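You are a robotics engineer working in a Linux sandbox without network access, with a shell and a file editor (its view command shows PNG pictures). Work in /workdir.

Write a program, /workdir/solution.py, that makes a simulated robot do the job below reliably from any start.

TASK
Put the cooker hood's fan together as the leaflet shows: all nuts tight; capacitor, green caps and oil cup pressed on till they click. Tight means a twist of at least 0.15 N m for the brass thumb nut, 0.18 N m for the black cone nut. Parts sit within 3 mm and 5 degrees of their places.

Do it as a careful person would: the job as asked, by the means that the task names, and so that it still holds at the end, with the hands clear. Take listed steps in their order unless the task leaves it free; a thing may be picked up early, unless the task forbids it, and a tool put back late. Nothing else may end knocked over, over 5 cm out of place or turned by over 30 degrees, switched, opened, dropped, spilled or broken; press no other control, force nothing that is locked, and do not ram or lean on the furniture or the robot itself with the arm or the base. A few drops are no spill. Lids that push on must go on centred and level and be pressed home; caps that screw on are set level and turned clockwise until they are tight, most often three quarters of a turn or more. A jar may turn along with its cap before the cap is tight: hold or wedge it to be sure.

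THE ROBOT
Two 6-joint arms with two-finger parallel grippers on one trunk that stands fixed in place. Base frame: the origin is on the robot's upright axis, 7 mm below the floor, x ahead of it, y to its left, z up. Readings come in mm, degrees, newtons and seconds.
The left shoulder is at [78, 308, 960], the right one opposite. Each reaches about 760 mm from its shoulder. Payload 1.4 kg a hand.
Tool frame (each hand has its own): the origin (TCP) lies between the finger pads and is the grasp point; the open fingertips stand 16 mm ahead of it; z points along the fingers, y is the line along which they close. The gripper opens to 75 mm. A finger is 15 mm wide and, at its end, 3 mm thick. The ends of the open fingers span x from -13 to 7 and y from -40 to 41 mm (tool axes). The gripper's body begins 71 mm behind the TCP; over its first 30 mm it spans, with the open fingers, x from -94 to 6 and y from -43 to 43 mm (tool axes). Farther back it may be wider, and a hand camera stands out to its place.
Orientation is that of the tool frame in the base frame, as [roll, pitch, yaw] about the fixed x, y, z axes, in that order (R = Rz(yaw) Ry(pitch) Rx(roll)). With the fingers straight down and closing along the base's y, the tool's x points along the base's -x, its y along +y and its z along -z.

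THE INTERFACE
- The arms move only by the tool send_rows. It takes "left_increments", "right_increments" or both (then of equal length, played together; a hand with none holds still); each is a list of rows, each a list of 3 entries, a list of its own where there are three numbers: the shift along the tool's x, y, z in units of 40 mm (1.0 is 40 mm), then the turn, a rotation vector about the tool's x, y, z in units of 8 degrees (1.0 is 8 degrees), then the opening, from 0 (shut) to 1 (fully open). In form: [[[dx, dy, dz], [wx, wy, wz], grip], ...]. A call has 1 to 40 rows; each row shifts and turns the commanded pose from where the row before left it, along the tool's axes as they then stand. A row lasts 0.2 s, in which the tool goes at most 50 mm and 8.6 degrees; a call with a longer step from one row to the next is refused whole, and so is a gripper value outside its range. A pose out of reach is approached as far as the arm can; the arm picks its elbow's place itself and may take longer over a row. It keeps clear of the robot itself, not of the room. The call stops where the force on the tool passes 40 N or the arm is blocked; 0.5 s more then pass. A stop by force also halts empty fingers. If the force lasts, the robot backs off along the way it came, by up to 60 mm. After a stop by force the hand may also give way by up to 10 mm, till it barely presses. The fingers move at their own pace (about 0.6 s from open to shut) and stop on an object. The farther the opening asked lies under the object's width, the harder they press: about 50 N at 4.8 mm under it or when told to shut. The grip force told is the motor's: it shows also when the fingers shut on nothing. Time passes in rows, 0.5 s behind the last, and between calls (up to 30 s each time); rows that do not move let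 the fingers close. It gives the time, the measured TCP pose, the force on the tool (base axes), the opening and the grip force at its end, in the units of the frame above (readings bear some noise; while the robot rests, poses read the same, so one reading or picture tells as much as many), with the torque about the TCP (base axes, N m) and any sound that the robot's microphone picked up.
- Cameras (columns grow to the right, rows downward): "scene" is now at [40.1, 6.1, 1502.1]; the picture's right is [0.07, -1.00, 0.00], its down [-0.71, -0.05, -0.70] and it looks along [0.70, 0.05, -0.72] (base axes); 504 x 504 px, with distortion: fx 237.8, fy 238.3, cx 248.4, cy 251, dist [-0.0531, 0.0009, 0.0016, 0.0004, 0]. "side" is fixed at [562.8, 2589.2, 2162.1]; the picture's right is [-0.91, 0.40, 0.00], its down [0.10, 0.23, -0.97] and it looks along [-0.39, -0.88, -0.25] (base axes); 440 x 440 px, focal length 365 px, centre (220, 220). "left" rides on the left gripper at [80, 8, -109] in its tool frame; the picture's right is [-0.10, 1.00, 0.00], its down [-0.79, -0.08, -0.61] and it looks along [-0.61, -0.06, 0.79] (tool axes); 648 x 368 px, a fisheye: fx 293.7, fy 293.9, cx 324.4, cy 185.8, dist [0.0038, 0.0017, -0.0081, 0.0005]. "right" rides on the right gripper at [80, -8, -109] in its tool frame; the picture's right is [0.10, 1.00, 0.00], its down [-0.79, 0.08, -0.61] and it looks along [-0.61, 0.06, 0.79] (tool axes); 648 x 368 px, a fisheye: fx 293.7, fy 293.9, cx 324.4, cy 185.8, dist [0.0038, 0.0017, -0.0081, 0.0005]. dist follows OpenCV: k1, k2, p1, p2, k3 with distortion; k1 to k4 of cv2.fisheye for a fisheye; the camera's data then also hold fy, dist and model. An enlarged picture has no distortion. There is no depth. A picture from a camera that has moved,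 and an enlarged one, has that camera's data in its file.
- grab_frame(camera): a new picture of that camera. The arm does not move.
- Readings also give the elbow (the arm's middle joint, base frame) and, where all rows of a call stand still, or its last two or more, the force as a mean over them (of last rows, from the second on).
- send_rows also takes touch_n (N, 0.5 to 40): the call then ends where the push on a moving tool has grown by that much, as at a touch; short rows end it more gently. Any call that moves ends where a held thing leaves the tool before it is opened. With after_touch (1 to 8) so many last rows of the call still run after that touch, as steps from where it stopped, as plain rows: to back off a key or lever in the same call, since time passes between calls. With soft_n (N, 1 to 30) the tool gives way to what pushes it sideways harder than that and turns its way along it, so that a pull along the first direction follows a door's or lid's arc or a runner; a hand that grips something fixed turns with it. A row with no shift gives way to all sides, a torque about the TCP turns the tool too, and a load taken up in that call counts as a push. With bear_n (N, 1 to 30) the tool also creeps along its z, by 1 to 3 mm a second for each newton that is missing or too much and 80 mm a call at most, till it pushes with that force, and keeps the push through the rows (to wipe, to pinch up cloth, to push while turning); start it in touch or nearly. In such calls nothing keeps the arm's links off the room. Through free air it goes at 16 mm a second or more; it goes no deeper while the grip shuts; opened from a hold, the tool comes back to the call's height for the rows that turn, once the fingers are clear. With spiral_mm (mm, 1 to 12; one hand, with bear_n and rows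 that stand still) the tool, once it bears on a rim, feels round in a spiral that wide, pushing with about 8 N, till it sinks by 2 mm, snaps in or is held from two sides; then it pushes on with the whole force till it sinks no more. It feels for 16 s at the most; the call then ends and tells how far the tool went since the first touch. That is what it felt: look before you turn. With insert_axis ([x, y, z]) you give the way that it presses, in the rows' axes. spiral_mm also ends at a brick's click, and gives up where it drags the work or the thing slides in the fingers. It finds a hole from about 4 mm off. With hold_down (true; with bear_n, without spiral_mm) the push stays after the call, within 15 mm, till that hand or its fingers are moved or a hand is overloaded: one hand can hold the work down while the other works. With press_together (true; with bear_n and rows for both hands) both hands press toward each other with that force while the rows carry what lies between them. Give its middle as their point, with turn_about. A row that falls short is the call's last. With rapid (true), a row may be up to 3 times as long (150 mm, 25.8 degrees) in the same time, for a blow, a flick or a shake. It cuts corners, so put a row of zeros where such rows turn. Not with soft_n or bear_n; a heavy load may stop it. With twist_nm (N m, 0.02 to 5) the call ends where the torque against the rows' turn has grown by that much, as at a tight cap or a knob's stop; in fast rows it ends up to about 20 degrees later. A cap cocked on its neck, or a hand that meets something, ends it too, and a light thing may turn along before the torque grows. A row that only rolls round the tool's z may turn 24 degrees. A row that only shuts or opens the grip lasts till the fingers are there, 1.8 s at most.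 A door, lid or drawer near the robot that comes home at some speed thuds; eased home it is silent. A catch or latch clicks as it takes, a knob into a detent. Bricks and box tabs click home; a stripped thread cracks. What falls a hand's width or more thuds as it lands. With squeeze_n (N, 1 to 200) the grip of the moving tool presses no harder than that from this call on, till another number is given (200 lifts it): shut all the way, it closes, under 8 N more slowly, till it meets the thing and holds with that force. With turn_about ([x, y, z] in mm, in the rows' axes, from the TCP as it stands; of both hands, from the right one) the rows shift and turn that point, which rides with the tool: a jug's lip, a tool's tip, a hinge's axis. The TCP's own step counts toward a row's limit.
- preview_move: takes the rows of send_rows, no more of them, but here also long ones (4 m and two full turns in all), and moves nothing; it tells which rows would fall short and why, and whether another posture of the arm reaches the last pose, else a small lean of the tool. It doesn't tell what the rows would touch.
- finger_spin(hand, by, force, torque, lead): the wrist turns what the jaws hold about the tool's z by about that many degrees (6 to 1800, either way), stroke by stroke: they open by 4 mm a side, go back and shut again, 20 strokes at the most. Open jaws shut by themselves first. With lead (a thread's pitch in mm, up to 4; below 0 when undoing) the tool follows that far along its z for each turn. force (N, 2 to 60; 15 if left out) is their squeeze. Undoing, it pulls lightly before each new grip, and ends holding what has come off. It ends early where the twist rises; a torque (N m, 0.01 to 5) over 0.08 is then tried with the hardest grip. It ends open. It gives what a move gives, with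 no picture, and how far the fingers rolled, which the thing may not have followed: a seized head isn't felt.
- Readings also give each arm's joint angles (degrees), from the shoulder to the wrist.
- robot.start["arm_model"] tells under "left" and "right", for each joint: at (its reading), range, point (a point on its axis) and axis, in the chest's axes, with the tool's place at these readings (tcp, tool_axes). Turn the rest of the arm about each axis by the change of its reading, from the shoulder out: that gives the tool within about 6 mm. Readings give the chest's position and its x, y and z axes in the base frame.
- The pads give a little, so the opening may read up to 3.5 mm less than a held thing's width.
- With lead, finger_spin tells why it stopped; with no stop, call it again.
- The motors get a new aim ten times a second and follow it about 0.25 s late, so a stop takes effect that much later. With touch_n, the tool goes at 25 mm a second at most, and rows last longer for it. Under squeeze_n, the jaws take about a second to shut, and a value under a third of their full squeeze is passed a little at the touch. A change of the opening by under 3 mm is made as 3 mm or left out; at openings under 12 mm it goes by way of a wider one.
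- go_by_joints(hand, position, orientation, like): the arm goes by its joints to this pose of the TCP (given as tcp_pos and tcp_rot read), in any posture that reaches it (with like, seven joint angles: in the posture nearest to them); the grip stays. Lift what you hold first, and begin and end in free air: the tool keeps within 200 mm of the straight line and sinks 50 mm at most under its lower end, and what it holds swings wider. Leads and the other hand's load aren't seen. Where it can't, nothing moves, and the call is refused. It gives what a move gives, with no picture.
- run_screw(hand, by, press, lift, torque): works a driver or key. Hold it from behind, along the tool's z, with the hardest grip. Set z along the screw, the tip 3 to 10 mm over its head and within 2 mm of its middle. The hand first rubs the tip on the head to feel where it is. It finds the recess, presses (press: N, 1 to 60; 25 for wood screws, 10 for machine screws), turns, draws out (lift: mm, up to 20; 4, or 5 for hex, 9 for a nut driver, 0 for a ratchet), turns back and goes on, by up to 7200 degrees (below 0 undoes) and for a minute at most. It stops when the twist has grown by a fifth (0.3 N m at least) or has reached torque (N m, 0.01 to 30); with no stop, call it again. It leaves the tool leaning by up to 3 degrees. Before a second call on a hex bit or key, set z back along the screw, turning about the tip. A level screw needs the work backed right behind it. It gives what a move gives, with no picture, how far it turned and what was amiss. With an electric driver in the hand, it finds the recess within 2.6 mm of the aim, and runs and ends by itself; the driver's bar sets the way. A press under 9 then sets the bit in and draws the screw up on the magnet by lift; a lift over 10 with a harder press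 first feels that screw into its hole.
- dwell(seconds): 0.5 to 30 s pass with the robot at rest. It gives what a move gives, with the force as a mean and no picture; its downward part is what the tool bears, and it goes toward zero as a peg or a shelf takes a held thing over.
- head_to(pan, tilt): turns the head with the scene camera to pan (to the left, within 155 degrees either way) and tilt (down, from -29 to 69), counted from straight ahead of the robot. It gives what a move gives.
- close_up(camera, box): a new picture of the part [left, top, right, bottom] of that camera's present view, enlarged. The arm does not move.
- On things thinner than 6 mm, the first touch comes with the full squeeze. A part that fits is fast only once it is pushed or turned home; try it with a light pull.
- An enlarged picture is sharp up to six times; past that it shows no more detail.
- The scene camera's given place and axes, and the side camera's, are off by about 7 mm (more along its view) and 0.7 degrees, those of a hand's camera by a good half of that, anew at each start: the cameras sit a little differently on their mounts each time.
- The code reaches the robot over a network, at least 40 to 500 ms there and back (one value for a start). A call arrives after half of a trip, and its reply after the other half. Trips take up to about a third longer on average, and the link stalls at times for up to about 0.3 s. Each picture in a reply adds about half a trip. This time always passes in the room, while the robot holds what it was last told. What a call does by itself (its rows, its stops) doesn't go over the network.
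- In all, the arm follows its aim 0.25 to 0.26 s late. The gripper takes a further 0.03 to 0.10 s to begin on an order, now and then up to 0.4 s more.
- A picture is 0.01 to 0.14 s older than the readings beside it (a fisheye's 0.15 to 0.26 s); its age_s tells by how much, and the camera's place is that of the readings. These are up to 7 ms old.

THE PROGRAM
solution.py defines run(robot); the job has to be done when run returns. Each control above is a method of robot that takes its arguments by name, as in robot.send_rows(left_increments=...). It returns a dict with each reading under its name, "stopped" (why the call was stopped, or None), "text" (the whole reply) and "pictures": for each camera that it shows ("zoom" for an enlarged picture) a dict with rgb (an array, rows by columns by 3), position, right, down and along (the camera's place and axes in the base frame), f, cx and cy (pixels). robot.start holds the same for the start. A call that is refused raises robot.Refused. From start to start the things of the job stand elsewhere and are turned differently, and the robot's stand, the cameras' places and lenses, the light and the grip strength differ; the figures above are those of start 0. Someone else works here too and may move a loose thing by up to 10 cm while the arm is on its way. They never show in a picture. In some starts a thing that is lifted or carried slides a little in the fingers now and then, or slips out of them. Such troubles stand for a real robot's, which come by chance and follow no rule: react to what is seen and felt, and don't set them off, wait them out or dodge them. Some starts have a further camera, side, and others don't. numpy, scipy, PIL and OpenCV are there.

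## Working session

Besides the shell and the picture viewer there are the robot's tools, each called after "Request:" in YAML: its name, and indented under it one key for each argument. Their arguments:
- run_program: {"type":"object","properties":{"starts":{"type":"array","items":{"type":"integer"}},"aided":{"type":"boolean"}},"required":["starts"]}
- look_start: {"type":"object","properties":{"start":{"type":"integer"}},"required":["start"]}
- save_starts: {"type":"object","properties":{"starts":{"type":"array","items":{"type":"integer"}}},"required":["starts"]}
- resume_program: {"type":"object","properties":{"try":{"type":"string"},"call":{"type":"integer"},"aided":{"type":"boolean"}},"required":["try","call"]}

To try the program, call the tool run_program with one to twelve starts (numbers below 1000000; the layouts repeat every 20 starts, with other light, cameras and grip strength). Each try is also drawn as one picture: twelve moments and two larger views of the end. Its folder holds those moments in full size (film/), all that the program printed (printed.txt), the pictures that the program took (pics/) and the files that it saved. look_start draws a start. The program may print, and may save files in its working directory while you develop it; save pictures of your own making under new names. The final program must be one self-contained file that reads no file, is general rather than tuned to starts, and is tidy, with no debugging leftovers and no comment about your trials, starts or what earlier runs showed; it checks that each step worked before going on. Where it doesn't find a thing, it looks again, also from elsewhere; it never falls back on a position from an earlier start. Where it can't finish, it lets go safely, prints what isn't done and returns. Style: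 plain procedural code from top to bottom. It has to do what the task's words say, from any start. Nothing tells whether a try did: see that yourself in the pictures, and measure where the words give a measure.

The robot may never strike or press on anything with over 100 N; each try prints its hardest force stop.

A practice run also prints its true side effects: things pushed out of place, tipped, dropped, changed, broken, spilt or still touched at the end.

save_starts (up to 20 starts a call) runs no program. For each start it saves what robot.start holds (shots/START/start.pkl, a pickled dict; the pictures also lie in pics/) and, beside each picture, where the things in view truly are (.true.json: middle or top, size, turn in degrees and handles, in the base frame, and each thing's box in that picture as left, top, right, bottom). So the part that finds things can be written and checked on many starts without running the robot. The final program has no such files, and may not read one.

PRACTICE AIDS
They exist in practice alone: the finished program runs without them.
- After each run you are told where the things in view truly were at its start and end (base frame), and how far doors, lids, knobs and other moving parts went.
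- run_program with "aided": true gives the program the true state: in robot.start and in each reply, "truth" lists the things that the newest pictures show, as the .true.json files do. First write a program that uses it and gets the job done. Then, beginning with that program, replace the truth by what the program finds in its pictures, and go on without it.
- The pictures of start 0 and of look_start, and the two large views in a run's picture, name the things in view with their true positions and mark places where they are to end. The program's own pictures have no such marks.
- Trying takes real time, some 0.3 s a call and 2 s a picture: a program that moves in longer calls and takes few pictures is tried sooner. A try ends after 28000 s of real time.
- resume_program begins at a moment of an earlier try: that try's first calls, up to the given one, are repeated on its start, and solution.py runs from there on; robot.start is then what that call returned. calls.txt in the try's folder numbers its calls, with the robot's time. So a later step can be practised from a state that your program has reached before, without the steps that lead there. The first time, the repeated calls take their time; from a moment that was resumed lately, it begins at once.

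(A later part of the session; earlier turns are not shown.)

Request:
run_program:
  starts: [219,220,221,222,225,226,229,231,232,235,236,239]

```text
start 219: the program ran to its end; ended at 2267 s after 1187 calls; force stops 0; side effects: none; picture: runs/055_start219/film.png
truly, at the start (base frame, mm): fan back plate middle [535.0, 235.0, 808.0], turned -83.0 degrees; fan motor middle [393.0, -27.0, 789.0], turned 17.0 degrees; rubber mount middle [378.0, 400.0, 759.0], turned -87.0 degrees; rubber mount middle [538.0, 383.0, 759.0], turned -26.0 degrees; rubber mount middle [337.0, 486.0, 759.0], turned 85.0 degrees; white shaft spacer middle [351.0, -198.0, 751.0], turned -86.0 degrees; fan impeller middle [572.0, -3.0, 774.0], turned -117.0 degrees; fan housing middle [495.0, 618.0, 814.0], turned -106.0 degrees; grease guard middle [659.0, -233.0, 772.0], turned 150.0 degrees; brass thumb nut middle [312.0, 537.0, 762.0], turned -84.0 degrees; brass thumb nut middle [306.0, 616.0, 762.0], turned 116.0 degrees; brass thumb nut middle [296.0, 693.0, 752.0], turned -96.0 degrees; black cone nut middle [468.0, -287.0, 756.0], turned -168.0 degrees; green push cap middle [608.0, 435.0, 762.0], turned 167.0 degrees; green push cap middle [283.0, 372.0, 752.0], turned -54.0 degrees; green push cap middle [554.0, 441.0, 762.0], turned -61.0 degrees
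truly, at the end (base frame, mm): fan back plate middle [404.0, 187.0, 808.0], turned -83.0 degrees; fan motor middle [394.0, 199.0, 803.0], turned 37.0 degrees; rubber mount middle [365.0, 236.0, 761.0], turned -136.0 degrees; rubber mount middle [379.0, 129.0, 761.0], turned -125.0 degrees; rubber mount middle [465.0, 194.0, 761.0], turned 41.0 degrees; white shaft spacer middle [403.0, 187.0, 807.0], turned -16.0 degrees; fan impeller middle [403.0, 186.0, 834.0], turned -134.0 degrees; fan housing middle [402.0, 186.0, 816.0], turned -83.0 degrees; grease guard middle [404.0, 186.0, 890.0], turned -153.0 degrees; brass thumb nut middle [380.0, 129.0, 780.0], turned -118.0 degrees; brass thumb nut middle [366.0, 236.0, 780.0], turned 16.0 degrees; brass thumb nut middle [465.0, 195.0, 780.0], turned 166.0 degrees; black cone nut middle [404.0, 186.0, 846.0], turned -122.0 degrees; green push cap middle [305.0, 174.0, 872.0], turned 121.0 degrees; green push cap middle [450.0, 98.0, 872.0], turned -149.0 degrees; green push cap middle [426.0, 284.0, 872.0], turned -111.0 degrees
The fan is put together.

start 220: the program ran to its end; ended at 2308 s after 1180 calls; force stops 0; side effects: none; picture: runs/055_start220/film.png
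truly, at the start (base frame, mm): fan back plate middle [544.0, 72.0, 802.0], turned -88.0 degrees; fan motor middle [473.0, -179.0, 783.0], turned -84.0 degrees; rubber mount middle [342.0, 222.0, 743.0], turned -1.0 degrees; rubber mount middle [308.0, 516.0, 743.0], turned 102.0 degrees; rubber mount middle [396.0, 344.0, 753.0], turned 98.0 degrees; white shaft spacer middle [420.0, -320.0, 753.0], turned -28.0 degrees; fan impeller middle [618.0, -148.0, 768.0], turned 107.0 degrees; fan housing middle [526.0, 424.0, 808.0], turned -84.0 degrees; grease guard middle [686.0, -360.0, 768.0], turned -135.0 degrees; brass thumb nut middle [357.0, 481.0, 756.0], turned -172.0 degrees; brass thumb nut middle [444.0, 562.0, 746.0], turned -107.0 degrees; brass thumb nut middle [380.0, 442.0, 756.0], turned 92.0 degrees; black cone nut middle [416.0, -430.0, 756.0], turned -109.0 degrees; green push cap middle [408.0, 195.0, 745.0], turned 5.0 degrees; green push cap middle [638.0, 298.0, 756.0], turned -145.0 degrees; green push cap middle [320.0, 377.0, 746.0], turned 121.0 degrees
truly, at the end (base frame, mm): fan back plate middle [447.0, 42.0, 802.0], turned -87.0 degrees; fan motor middle [462.0, 42.0, 797.0], turned -87.0 degrees; rubber mount middle [412.0, 94.0, 755.0], turned -49.0 degrees; rubber mount middle [508.0, 46.0, 755.0], turned 83.0 degrees; rubber mount middle [418.0, -13.0, 755.0], turned 35.0 degrees; white shaft spacer middle [447.0, 42.0, 801.0], turned 26.0 degrees; fan impeller middle [446.0, 41.0, 828.0], turned 112.0 degrees; fan housing middle [444.0, 43.0, 810.0], turned -87.0 degrees; grease guard middle [445.0, 43.0, 884.0], turned -101.0 degrees; brass thumb nut middle [508.0, 46.0, 774.0], turned 113.0 degrees; brass thumb nut middle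 [419.0, -13.0, 774.0], turned 57.0 degrees; brass thumb nut middle [412.0, 94.0, 774.0], turned -72.0 degrees; black cone nut middle [446.0, 41.0, 840.0], turned 26.0 degrees; green push cap middle [475.0, 138.0, 866.0], turned -88.0 degrees; green push cap middle [347.0, 36.0, 866.0], turned -167.0 degrees; green push cap middle [486.0, -50.0, 866.0], turned 18.0 degrees
The fan is put together.

start 221: the program ran to its end; ended at 2279 s after 1282 calls; force stops 0; side effects: none; picture: runs/055_start221/film.png
truly, at the start (base frame, mm): fan back plate middle [546.0, 50.0, 807.0], turned -85.0 degrees; fan motor middle [381.0, -194.0, 788.0], turned -93.0 degrees; rubber mount middle [612.0, 204.0, 758.0], turned 41.0 degrees; rubber mount middle [432.0, 223.0, 758.0], turned 62.0 degrees; rubber mount middle [379.0, 311.0, 758.0], turned 169.0 degrees; white shaft spacer middle [400.0, -452.0, 748.0], turned -110.0 degrees; fan impeller middle [596.0, -145.0, 773.0], turned 7.0 degrees; fan housing middle [519.0, 390.0, 813.0], turned -87.0 degrees; grease guard middle [700.0, -364.0, 771.0], turned 108.0 degrees; brass thumb nut middle [355.0, 365.0, 761.0], turned -87.0 degrees; brass thumb nut middle [369.0, 481.0, 761.0], turned -84.0 degrees; brass thumb nut middle [413.0, 540.0, 751.0], turned 91.0 degrees; black cone nut middle [398.0, -374.0, 767.0], turned 111.0 degrees; green push cap middle [316.0, 409.0, 751.0], turned 28.0 degrees; green push cap middle [314.0, 340.0, 751.0], turned -44.0 degrees; green push cap middle [622.0, 241.0, 761.0], turned 83.0 degrees
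truly, at the end (base frame, mm): fan back plate middle [434.0, 25.0, 807.0], turned -91.0 degrees; fan motor middle [449.0, 24.0, 802.0], turned -91.0 degrees; rubber mount middle [404.0, 79.0, 760.0], turned 36.0 degrees; rubber mount middle [496.0, 24.0, 760.0], turned 173.0 degrees; white shaft spacer middle [433.0, 24.0, 806.0], turned 8.0 degrees; fan impeller middle [433.0, 25.0, 833.0], turned 23.0 degrees; fan housing middle [432.0, 25.0, 815.0], turned -91.0 degrees; grease guard middle [434.0, 24.0, 889.0], turned 167.0 degrees; brass thumb nut middle [496.0, 24.0, 779.0], turned -140.0 degrees; brass thumb nut middle [404.0, 79.0, 779.0], turned 172.0 degrees; brass thumb nut middle [402.0, -28.0, 779.0], turned 45.0 degrees; black cone nut middle [434.0, 25.0, 845.0], turned 144.0 degrees; green push cap middle [470.0, 118.0, 871.0], turned 38.0 degrees; green push cap middle [467.0, -70.0, 871.0], turned -50.0 degrees; brown oil cup middle [434.0, 24.0, 910.0], turned 82.0 degrees; black capacitor middle [348.0, -64.0, 771.0], turned 89.0 degrees
The fan is put together.

start 222: the program ran to its end; ended at 2372 s after 1344 calls; force stops 0; side effects: none; picture: runs/055_start222/film.png
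truly, at the start (base frame, mm): fan back plate middle [557.0, 152.0, 811.0], turned -89.0 degrees; fan motor middle [390.0, -98.0, 793.0], turned 30.0 degrees; rubber mount middle [433.0, 353.0, 762.0], turned -106.0 degrees; rubber mount middle [378.0, 271.0, 752.0], turned 160.0 degrees; rubber mount middle [536.0, 435.0, 762.0], turned 45.0 degrees; white shaft spacer middle [522.0, -152.0, 762.0], turned 67.0 degrees; fan impeller middle [639.0, -59.0, 777.0], turned -102.0 degrees; fan housing middle [534.0, 592.0, 817.0], turned -177.0 degrees; grease guard middle [709.0, -239.0, 777.0], turned 132.0 degrees; brass thumb nut middle [392.0, 624.0, 755.0], turned -51.0 degrees; brass thumb nut middle [476.0, 436.0, 765.0], turned -39.0 degrees; brass thumb nut middle [584.0, 440.0, 765.0], turned -74.0 degrees; black cone nut middle [522.0, -96.0, 771.0], turned -18.0 degrees; green push cap middle [424.0, 401.0, 765.0], turned 93.0 degrees; green push cap middle [400.0, 319.0, 765.0], turned -104.0 degrees; green push cap middle [650.0, 370.0, 765.0], turned 34.0 degrees
truly, at the end (base frame, mm): fan back plate middle [475.0, 123.0, 811.0], turned -87.0 degrees; fan motor middle [466.0, 137.0, 807.0], turned 33.0 degrees; rubber mount middle [440.0, 176.0, 764.0], turned -138.0 degrees; rubber mount middle [536.0, 126.0, 764.0], turned 163.0 degrees; rubber mount middle [446.0, 69.0, 764.0], turned 27.0 degrees; white shaft spacer middle [474.0, 124.0, 810.0], turned 103.0 degrees; fan impeller middle [475.0, 124.0, 837.0], turned -86.0 degrees; fan housing middle [473.0, 123.0, 819.0], turned -87.0 degrees; grease guard middle [474.0, 123.0, 893.0], turned -173.0 degrees; brass thumb nut middle [537.0, 126.0, 783.0], turned 173.0 degrees; brass thumb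 nut middle [441.0, 175.0, 783.0], turned -44.0 degrees; brass thumb nut middle [446.0, 68.0, 783.0], turned -140.0 degrees; black cone nut middle [475.0, 124.0, 849.0], turned 2.0 degrees; green push cap middle [504.0, 219.0, 876.0], turned 18.0 degrees; green push cap middle [513.0, 31.0, 876.0], turned -164.0 degrees; green push cap middle [375.0, 118.0, 876.0], turned 3.0 degrees
The fan is put together.

start 225: the program ran to its end; ended at 2309 s after 1255 calls; force stops 0; side effects: none; picture: runs/055_start225/film.png
truly, at the start (base frame, mm): fan back plate middle [427.0, 80.0, 811.0], turned 100.0 degrees; fan motor middle [375.0, -165.0, 792.0], turned -81.0 degrees; rubber mount middle [179.0, 528.0, 752.0], turned 58.0 degrees; rubber mount middle [293.0, 225.0, 762.0], turned -69.0 degrees; rubber mount middle [275.0, 390.0, 762.0], turned 38.0 degrees; white shaft spacer middle [399.0, -352.0, 762.0], turned -63.0 degrees; fan impeller middle [547.0, -102.0, 777.0], turned -83.0 degrees; fan housing middle [444.0, 504.0, 817.0], turned 4.0 degrees; grease guard middle [663.0, -328.0, 773.0], turned -171.0 degrees; brass thumb nut middle [259.0, 539.0, 755.0], turned -57.0 degrees; brass thumb nut middle [236.0, 436.0, 765.0], turned -82.0 degrees; brass thumb nut middle [297.0, 469.0, 765.0], turned -120.0 degrees; black cone nut middle [333.0, -290.0, 771.0], turned 166.0 degrees; green push cap middle [581.0, 257.0, 754.0], turned 89.0 degrees; green push cap middle [323.0, 278.0, 765.0], turned 114.0 degrees; green push cap middle [450.0, 292.0, 765.0], turned 19.0 degrees
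truly, at the end (base frame, mm): fan back plate middle [406.0, 69.0, 811.0], turned 100.0 degrees; fan motor middle [416.0, 56.0, 806.0], turned -140.0 degrees; rubber mount middle [345.0, 57.0, 764.0], turned -157.0 degrees; rubber mount middle [446.0, 22.0, 764.0], turned -57.0 degrees; rubber mount middle [428.0, 126.0, 764.0], turned 31.0 degrees; white shaft spacer middle [405.0, 69.0, 810.0], turned 34.0 degrees; fan impeller middle [406.0, 69.0, 837.0], turned -60.0 degrees; fan housing middle [408.0, 69.0, 819.0], turned 101.0 degrees; grease guard middle [406.0, 68.0, 893.0], turned -126.0 degrees; brass thumb nut middle [446.0, 21.0, 783.0], turned 144.0 degrees; brass thumb nut middle [345.0, 58.0, 783.0], turned 171.0 degrees; brass thumb nut middle [427.0, 127.0, 783.0], turned 22.0 degrees; black cone nut middle [406.0, 68.0, 849.0], turned -168.0 degrees; green push cap middle [505.0, 86.0, 875.0], turned -97.0 degrees; green push cap middle [356.0, 155.0, 875.0], turned 77.0 degrees; green push cap middle [389.0, -30.0, 875.0], turned -29.0 degrees
The fan is put together.

start 226: the program ran to its end; ended at 2111 s after 1131 calls; force stops 0; side effects: none; picture: runs/055_start226/film.png
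truly, at the start (base frame, mm): fan back plate middle [511.0, 121.0, 811.0], turned -76.0 degrees; fan motor middle [456.0, -117.0, 793.0], turned -166.0 degrees; rubber mount middle [513.0, 301.0, 762.0], turned -32.0 degrees; rubber mount middle [325.0, 294.0, 762.0], turned 155.0 degrees; rubber mount middle [281.0, 481.0, 762.0], turned 30.0 degrees; white shaft spacer middle [585.0, -364.0, 752.0], turned 141.0 degrees; fan impeller middle [613.0, -70.0, 777.0], turned -74.0 degrees; fan housing middle [474.0, 523.0, 817.0], turned 101.0 degrees; grease guard middle [722.0, -310.0, 774.0], turned -110.0 degrees; brass thumb nut middle [256.0, 577.0, 755.0], turned 87.0 degrees; brass thumb nut middle [282.0, 425.0, 765.0], turned -48.0 degrees; brass thumb nut middle [355.0, 365.0, 765.0], turned 156.0 degrees; black cone nut middle [518.0, -283.0, 771.0], turned 15.0 degrees; green push cap middle [262.0, 234.0, 755.0], turned 159.0 degrees; green push cap middle [566.0, 349.0, 765.0], turned -141.0 degrees; green push cap middle [488.0, 359.0, 765.0], turned 142.0 degrees
truly, at the end (base frame, mm): fan back plate middle [406.0, 76.0, 811.0], turned -77.0 degrees; fan motor middle [421.0, 79.0, 807.0], turned -77.0 degrees; rubber mount middle [363.0, 121.0, 764.0], turned 124.0 degrees; rubber mount middle [466.0, 89.0, 764.0], turned -78.0 degrees; white shaft spacer middle [406.0, 75.0, 810.0], turned -146.0 degrees; fan impeller middle [406.0, 75.0, 837.0], turned -70.0 degrees; fan housing middle [404.0, 76.0, 819.0], turned -77.0 degrees; grease guard middle [405.0, 75.0, 893.0], turned -108.0 degrees; brass thumb nut middle [466.0, 90.0, 783.0], turned -9.0 degrees; brass thumb nut middle [364.0, 121.0, 783.0], turned -159.0 degrees; brass thumb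 nut middle [388.0, 17.0, 783.0], turned 11.0 degrees; black cone nut middle [406.0, 75.0, 849.0], turned 39.0 degrees; green push cap middle [461.0, -8.0, 876.0], turned 157.0 degrees; green push cap middle [309.0, 53.0, 876.0], turned 171.0 degrees; green push cap middle [418.0, 175.0, 876.0], turned 78.0 degrees; brown oil cup middle [405.0, 75.0, 914.0], turned -60.0 degrees
The fan is put together.

start 229: the program ran to its end; ended at 2062 s after 1117 calls; force stops 0; side effects: none; picture: runs/055_start229/film.png
truly, at the start (base frame, mm): fan back plate middle [541.0, 111.0, 805.0], turned -90.0 degrees; fan motor middle [466.0, -127.0, 786.0], turned 175.0 degrees; rubber mount middle [481.0, 274.0, 756.0], turned 2.0 degrees; rubber mount middle [627.0, 320.0, 756.0], turned 33.0 degrees; rubber mount middle [369.0, 365.0, 756.0], turned -85.0 degrees; white shaft spacer middle [395.0, -361.0, 746.0], turned 28.0 degrees; fan impeller middle [639.0, -119.0, 771.0], turned -86.0 degrees; fan housing middle [517.0, 486.0, 811.0], turned -97.0 degrees; grease guard middle [661.0, -324.0, 771.0], turned -145.0 degrees; brass thumb nut middle [364.0, 419.0, 759.0], turned -85.0 degrees; brass thumb nut middle [359.0, 471.0, 759.0], turned -85.0 degrees; brass thumb nut middle [348.0, 589.0, 749.0], turned -74.0 degrees; black cone nut middle [385.0, -254.0, 755.0], turned -118.0 degrees; green push cap middle [539.0, 317.0, 759.0], turned -95.0 degrees; green push cap middle [320.0, 385.0, 749.0], turned -125.0 degrees; green push cap middle [338.0, 239.0, 749.0], turned 159.0 degrees
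truly, at the end (base frame, mm): fan back plate middle [450.0, 80.0, 805.0], turned -84.0 degrees; fan motor middle [443.0, 65.0, 800.0], turned 156.0 degrees; rubber mount middle [424.0, 23.0, 758.0], turned 20.0 degrees; rubber mount middle [511.0, 86.0, 758.0], turned -123.0 degrees; white shaft spacer middle [449.0, 79.0, 804.0], turned 92.0 degrees; fan impeller middle [449.0, 79.0, 831.0], turned -63.0 degrees; fan housing middle [447.0, 80.0, 813.0], turned -84.0 degrees; grease guard middle [450.0, 79.0, 887.0], turned -88.0 degrees; brass thumb nut middle [425.0, 23.0, 777.0], turned -37.0 degrees; brass thumb nut middle [413.0, 130.0, 777.0], turned 96.0 degrees; brass thumb nut middle [511.0, 86.0, 777.0], turned -152.0 degrees; black cone nut middle [449.0, 79.0, 843.0], turned -95.0 degrees; green push cap middle [350.0, 69.0, 869.0], turned -121.0 degrees; green push cap middle [494.0, -10.0, 869.0], turned 117.0 degrees; green push cap middle [474.0, 177.0, 869.0], turned 142.0 degrees; brown oil cup middle [450.0, 79.0, 907.0], turned 164.0 degrees
The fan is put together.

start 231: the program ran to its end; ended at 2996 s after 1328 calls; force stops 0; side effects: none; picture: runs/055_start231/film.png
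truly, at the start (base frame, mm): fan back plate middle [542.0, -40.0, 800.0], turned -99.0 degrees; fan motor middle [435.0, -270.0, 781.0], turned 13.0 degrees; rubber mount middle [488.0, 137.0, 751.0], turned -62.0 degrees; rubber mount middle [469.0, 191.0, 751.0], turned -40.0 degrees; rubber mount middle [469.0, 246.0, 751.0], turned 125.0 degrees; white shaft spacer middle [445.0, -374.0, 751.0], turned 137.0 degrees; fan impeller middle [616.0, -272.0, 766.0], turned -94.0 degrees; fan housing middle [649.0, 368.0, 806.0], turned -91.0 degrees; grease guard middle [647.0, -471.0, 766.0], turned -7.0 degrees; brass thumb nut middle [467.0, 459.0, 744.0], turned -9.0 degrees; brass thumb nut middle [452.0, 291.0, 754.0], turned -156.0 degrees; brass thumb nut middle [505.0, 381.0, 754.0], turned 171.0 degrees; black cone nut middle [526.0, -392.0, 760.0], turned 108.0 degrees; green push cap middle [623.0, 193.0, 754.0], turned 93.0 degrees; green push cap middle [559.0, 222.0, 754.0], turned 119.0 degrees; green push cap middle [729.0, 198.0, 754.0], turned 121.0 degrees
truly, at the end (base frame, mm): fan back plate middle [485.0, -25.0, 800.0], turned -96.0 degrees; fan motor middle [477.0, -11.0, 795.0], turned 24.0 degrees; rubber mount middle [448.0, -75.0, 753.0], turned -66.0 degrees; rubber mount middle [459.0, 32.0, 753.0], turned -59.0 degrees; white shaft spacer middle [484.0, -25.0, 799.0], turned -167.0 degrees; fan impeller middle [484.0, -26.0, 826.0], turned -100.0 degrees; fan housing middle [483.0, -25.0, 808.0], turned -96.0 degrees; grease guard middle [483.0, -25.0, 882.0], turned 37.0 degrees; brass thumb nut middle [460.0, 31.0, 772.0], turned -102.0 degrees; brass thumb nut middle [546.0, -32.0, 772.0], turned 168.0 degrees; brass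 thumb nut middle [448.0, -75.0, 772.0], turned 149.0 degrees; black cone nut middle [484.0, -25.0, 838.0], turned 129.0 degrees; green push cap middle [529.0, 64.0, 864.0], turned 101.0 degrees; green push cap middle [508.0, -122.0, 864.0], turned 78.0 degrees; green push cap middle [385.0, -14.0, 864.0], turned 80.0 degrees; brown oil cup middle [483.0, -25.0, 903.0], turned -161.0 degrees
The fan is put together.

start 232: the program ran to its end; ended at 2156 s after 1241 calls; force stops 0; side effects: none; picture: runs/055_start232/film.png
truly, at the start (base frame, mm): fan back plate middle [522.0, 198.0, 797.0], turned 13.0 degrees; fan motor middle [458.0, -152.0, 778.0], turned -170.0 degrees; rubber mount middle [429.0, 432.0, 748.0], turned 71.0 degrees; rubber mount middle [294.0, 382.0, 738.0], turned -114.0 degrees; rubber mount middle [347.0, 664.0, 738.0], turned 31.0 degrees; white shaft spacer middle [373.0, 26.0, 738.0], turned -135.0 degrees; fan impeller middle [645.0, -14.0, 763.0], turned -78.0 degrees; fan housing middle [556.0, 573.0, 803.0], turned -164.0 degrees; grease guard middle [737.0, -208.0, 763.0], turned -54.0 degrees; brass thumb nut middle [305.0, 648.0, 741.0], turned 36.0 degrees; brass thumb nut middle [338.0, 533.0, 751.0], turned 42.0 degrees; brass thumb nut middle [272.0, 606.0, 751.0], turned -168.0 degrees; black cone nut middle [446.0, -315.0, 747.0], turned -58.0 degrees; green push cap middle [371.0, 423.0, 751.0], turned 146.0 degrees; green push cap middle [595.0, 407.0, 751.0], turned 154.0 degrees; green push cap middle [389.0, 351.0, 751.0], turned -106.0 degrees
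truly, at the end (base frame, mm): fan back plate middle [437.0, 170.0, 797.0], turned 22.0 degrees; fan motor middle [452.0, 168.0, 792.0], turned -98.0 degrees; rubber mount middle [498.0, 161.0, 750.0], turned 40.0 degrees; rubber mount middle [399.0, 121.0, 750.0], turned 139.0 degrees; rubber mount middle [413.0, 227.0, 750.0], turned -28.0 degrees; white shaft spacer middle [436.0, 170.0, 796.0], turned -121.0 degrees; fan impeller middle [437.0, 170.0, 823.0], turned -59.0 degrees; fan housing middle [437.0, 169.0, 805.0], turned 22.0 degrees; grease guard middle [437.0, 171.0, 879.0], turned 11.0 degrees; brass thumb nut middle [399.0, 121.0, 769.0], turned -11.0 degrees; brass thumb nut middle [499.0, 162.0, 769.0], turned -27.0 degrees; brass thumb nut middle [414.0, 227.0, 769.0], turned 57.0 degrees; black cone nut middle [437.0, 170.0, 835.0], turned -52.0 degrees; green push cap middle [511.0, 237.0, 861.0], turned 139.0 degrees; green push cap middle [475.0, 77.0, 861.0], turned 86.0 degrees; green push cap middle [337.0, 166.0, 861.0], turned -143.0 degrees
The fan is put together.

start 235: the program ran to its end; ended at 2508 s after 1379 calls; force stops 0; side effects: none; picture: runs/055_start235/film.png
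truly, at the start (base frame, mm): fan back plate middle [542.0, 205.0, 809.0], turned -81.0 degrees; fan motor middle [455.0, -21.0, 791.0], turned 163.0 degrees; rubber mount middle [488.0, 371.0, 760.0], turned 83.0 degrees; rubber mount middle [342.0, 405.0, 760.0], turned -81.0 degrees; rubber mount middle [335.0, 452.0, 760.0], turned -81.0 degrees; white shaft spacer middle [485.0, -141.0, 760.0], turned 131.0 degrees; fan impeller middle [651.0, -73.0, 775.0], turned 109.0 degrees; fan housing middle [483.0, 510.0, 815.0], turned -81.0 degrees; grease guard middle [692.0, -259.0, 774.0], turned -118.0 degrees; brass thumb nut middle [319.0, 501.0, 763.0], turned 165.0 degrees; brass thumb nut middle [389.0, 652.0, 763.0], turned -62.0 degrees; brass thumb nut middle [295.0, 652.0, 755.0], turned 103.0 degrees; black cone nut middle [392.0, -197.0, 759.0], turned -151.0 degrees; green push cap middle [650.0, 402.0, 752.0], turned 82.0 degrees; green push cap middle [294.0, 431.0, 753.0], turned -29.0 degrees; green push cap middle [528.0, 344.0, 752.0], turned -160.0 degrees
truly, at the end (base frame, mm): fan back plate middle [439.0, 177.0, 809.0], turned -83.0 degrees; fan motor middle [432.0, 163.0, 805.0], turned 157.0 degrees; rubber mount middle [414.0, 119.0, 762.0], turned 30.0 degrees; rubber mount middle [402.0, 227.0, 762.0], turned -122.0 degrees; rubber mount middle [500.0, 184.0, 762.0], turned -41.0 degrees; white shaft spacer middle [438.0, 177.0, 808.0], turned 132.0 degrees; fan impeller middle [438.0, 177.0, 835.0], turned 129.0 degrees; fan housing middle [437.0, 177.0, 817.0], turned -83.0 degrees; grease guard middle [438.0, 178.0, 891.0], turned -62.0 degrees; brass thumb nut middle [402.0, 226.0, 781.0], turned 37.0 degrees; brass thumb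 nut middle [415.0, 120.0, 781.0], turned -92.0 degrees; brass thumb nut middle [501.0, 184.0, 781.0], turned 29.0 degrees; black cone nut middle [438.0, 177.0, 847.0], turned -129.0 degrees; green push cap middle [340.0, 165.0, 874.0], turned 83.0 degrees; green push cap middle [484.0, 87.0, 874.0], turned -144.0 degrees; green push cap middle [462.0, 274.0, 874.0], turned -59.0 degrees
The fan is put together.

start 236: the program ran to its end; ended at 2816 s after 1246 calls; force stops 1, the hardest at 40 N; side effects: none; picture: runs/055_start236/film.png
truly, at the start (base frame, mm): fan back plate middle [614.0, 119.0, 810.0], turned 176.0 degrees; fan motor middle [401.0, -122.0, 792.0], turned 14.0 degrees; rubber mount middle [410.0, 255.0, 751.0], turned -114.0 degrees; rubber mount middle [656.0, 293.0, 761.0], turned 126.0 degrees; rubber mount middle [457.0, 399.0, 761.0], turned -92.0 degrees; white shaft spacer middle [456.0, -335.0, 761.0], turned 109.0 degrees; fan impeller middle [605.0, -143.0, 776.0], turned 167.0 degrees; fan housing middle [644.0, 496.0, 816.0], turned 129.0 degrees; grease guard middle [704.0, -336.0, 773.0], turned 17.0 degrees; brass thumb nut middle [459.0, 453.0, 764.0], turned -92.0 degrees; brass thumb nut middle [461.0, 545.0, 764.0], turned 25.0 degrees; brass thumb nut middle [460.0, 609.0, 754.0], turned 100.0 degrees; black cone nut middle [441.0, -246.0, 770.0], turned 71.0 degrees; green push cap middle [420.0, 423.0, 754.0], turned 72.0 degrees; green push cap middle [449.0, 312.0, 764.0], turned -84.0 degrees; green push cap middle [704.0, 272.0, 764.0], turned 51.0 degrees
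truly, at the end (base frame, mm): fan back plate middle [505.0, 97.0, 810.0], turned 171.0 degrees; fan motor middle [492.0, 107.0, 806.0], turned 51.0 degrees; rubber mount middle [495.0, 36.0, 763.0], turned -150.0 degrees; rubber mount middle [457.0, 135.0, 763.0], turned 90.0 degrees; rubber mount middle [562.0, 119.0, 763.0], turned -122.0 degrees; white shaft spacer middle [504.0, 98.0, 809.0], turned 137.0 degrees; fan impeller middle [504.0, 98.0, 836.0], turned 176.0 degrees; fan housing middle [504.0, 100.0, 818.0], turned 171.0 degrees; grease guard middle [505.0, 97.0, 892.0], turned 77.0 degrees; brass thumb nut middle [495.0, 36.0, 782.0], turned 128.0 degrees; brass thumb nut middle [563.0, 120.0, 782.0], turned -1.0 degrees; black cone nut middle [504.0, 97.0, 848.0], turned 83.0 degrees; green push cap middle [407.0, 78.0, 875.0], turned 34.0 degrees; green push cap middle [592.0, 49.0, 875.0], turned -109.0 degrees; green push cap middle [520.0, 196.0, 875.0], turned 37.0 degrees; brown oil cup middle [505.0, 97.0, 913.0], turned 44.0 degrees
The fan is put together.

start 239: the program ran to its end; ended at 2457 s after 1299 calls; force stops 0; side effects: none; picture: runs/055_start239/film.png
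truly, at the start (base frame, mm): fan back plate middle [535.0, 235.0, 815.0], turned -83.0 degrees; fan motor middle [393.0, -27.0, 796.0], turned 17.0 degrees; rubber mount middle [378.0, 400.0, 766.0], turned -87.0 degrees; rubber mount middle [538.0, 383.0, 766.0], turned -26.0 degrees; rubber mount middle [337.0, 486.0, 766.0], turned 85.0 degrees; white shaft spacer middle [351.0, -198.0, 758.0], turned -86.0 degrees; fan impeller middle [572.0, -3.0, 781.0], turned -117.0 degrees; fan housing middle [495.0, 618.0, 821.0], turned -106.0 degrees; grease guard middle [659.0, -233.0, 779.0], turned 150.0 degrees; brass thumb nut middle [312.0, 537.0, 769.0], turned -84.0 degrees; brass thumb nut middle [306.0, 616.0, 769.0], turned 116.0 degrees; brass thumb nut middle [296.0, 693.0, 759.0], turned -96.0 degrees; black cone nut middle [468.0, -287.0, 763.0], turned -168.0 degrees; green push cap middle [608.0, 435.0, 769.0], turned 167.0 degrees; green push cap middle [283.0, 372.0, 759.0], turned -54.0 degrees; green push cap middle [554.0, 441.0, 769.0], turned -61.0 degrees
truly, at the end (base frame, mm): fan back plate middle [403.0, 186.0, 815.0], turned -84.0 degrees; fan motor middle [394.0, 198.0, 810.0], turned 36.0 degrees; rubber mount middle [366.0, 235.0, 768.0], turned -137.0 degrees; rubber mount middle [378.0, 128.0, 768.0], turned -105.0 degrees; rubber mount middle [465.0, 192.0, 768.0], turned 24.0 degrees; white shaft spacer middle [403.0, 184.0, 814.0], turned -121.0 degrees; fan impeller middle [402.0, 185.0, 841.0], turned -135.0 degrees; fan housing middle [401.0, 186.0, 823.0], turned -83.0 degrees; grease guard middle [402.0, 185.0, 897.0], turned -152.0 degrees; brass thumb nut middle [366.0, 235.0, 787.0], turned -164.0 degrees; brass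 thumb nut middle [465.0, 193.0, 787.0], turned 23.0 degrees; brass thumb nut middle [378.0, 129.0, 787.0], turned 134.0 degrees; black cone nut middle [403.0, 185.0, 853.0], turned -132.0 degrees; green push cap middle [304.0, 174.0, 879.0], turned 129.0 degrees; green push cap middle [448.0, 96.0, 879.0], turned 156.0 degrees; green push cap middle [427.0, 283.0, 879.0], turned -129.0 degrees
The fan is put together.
```

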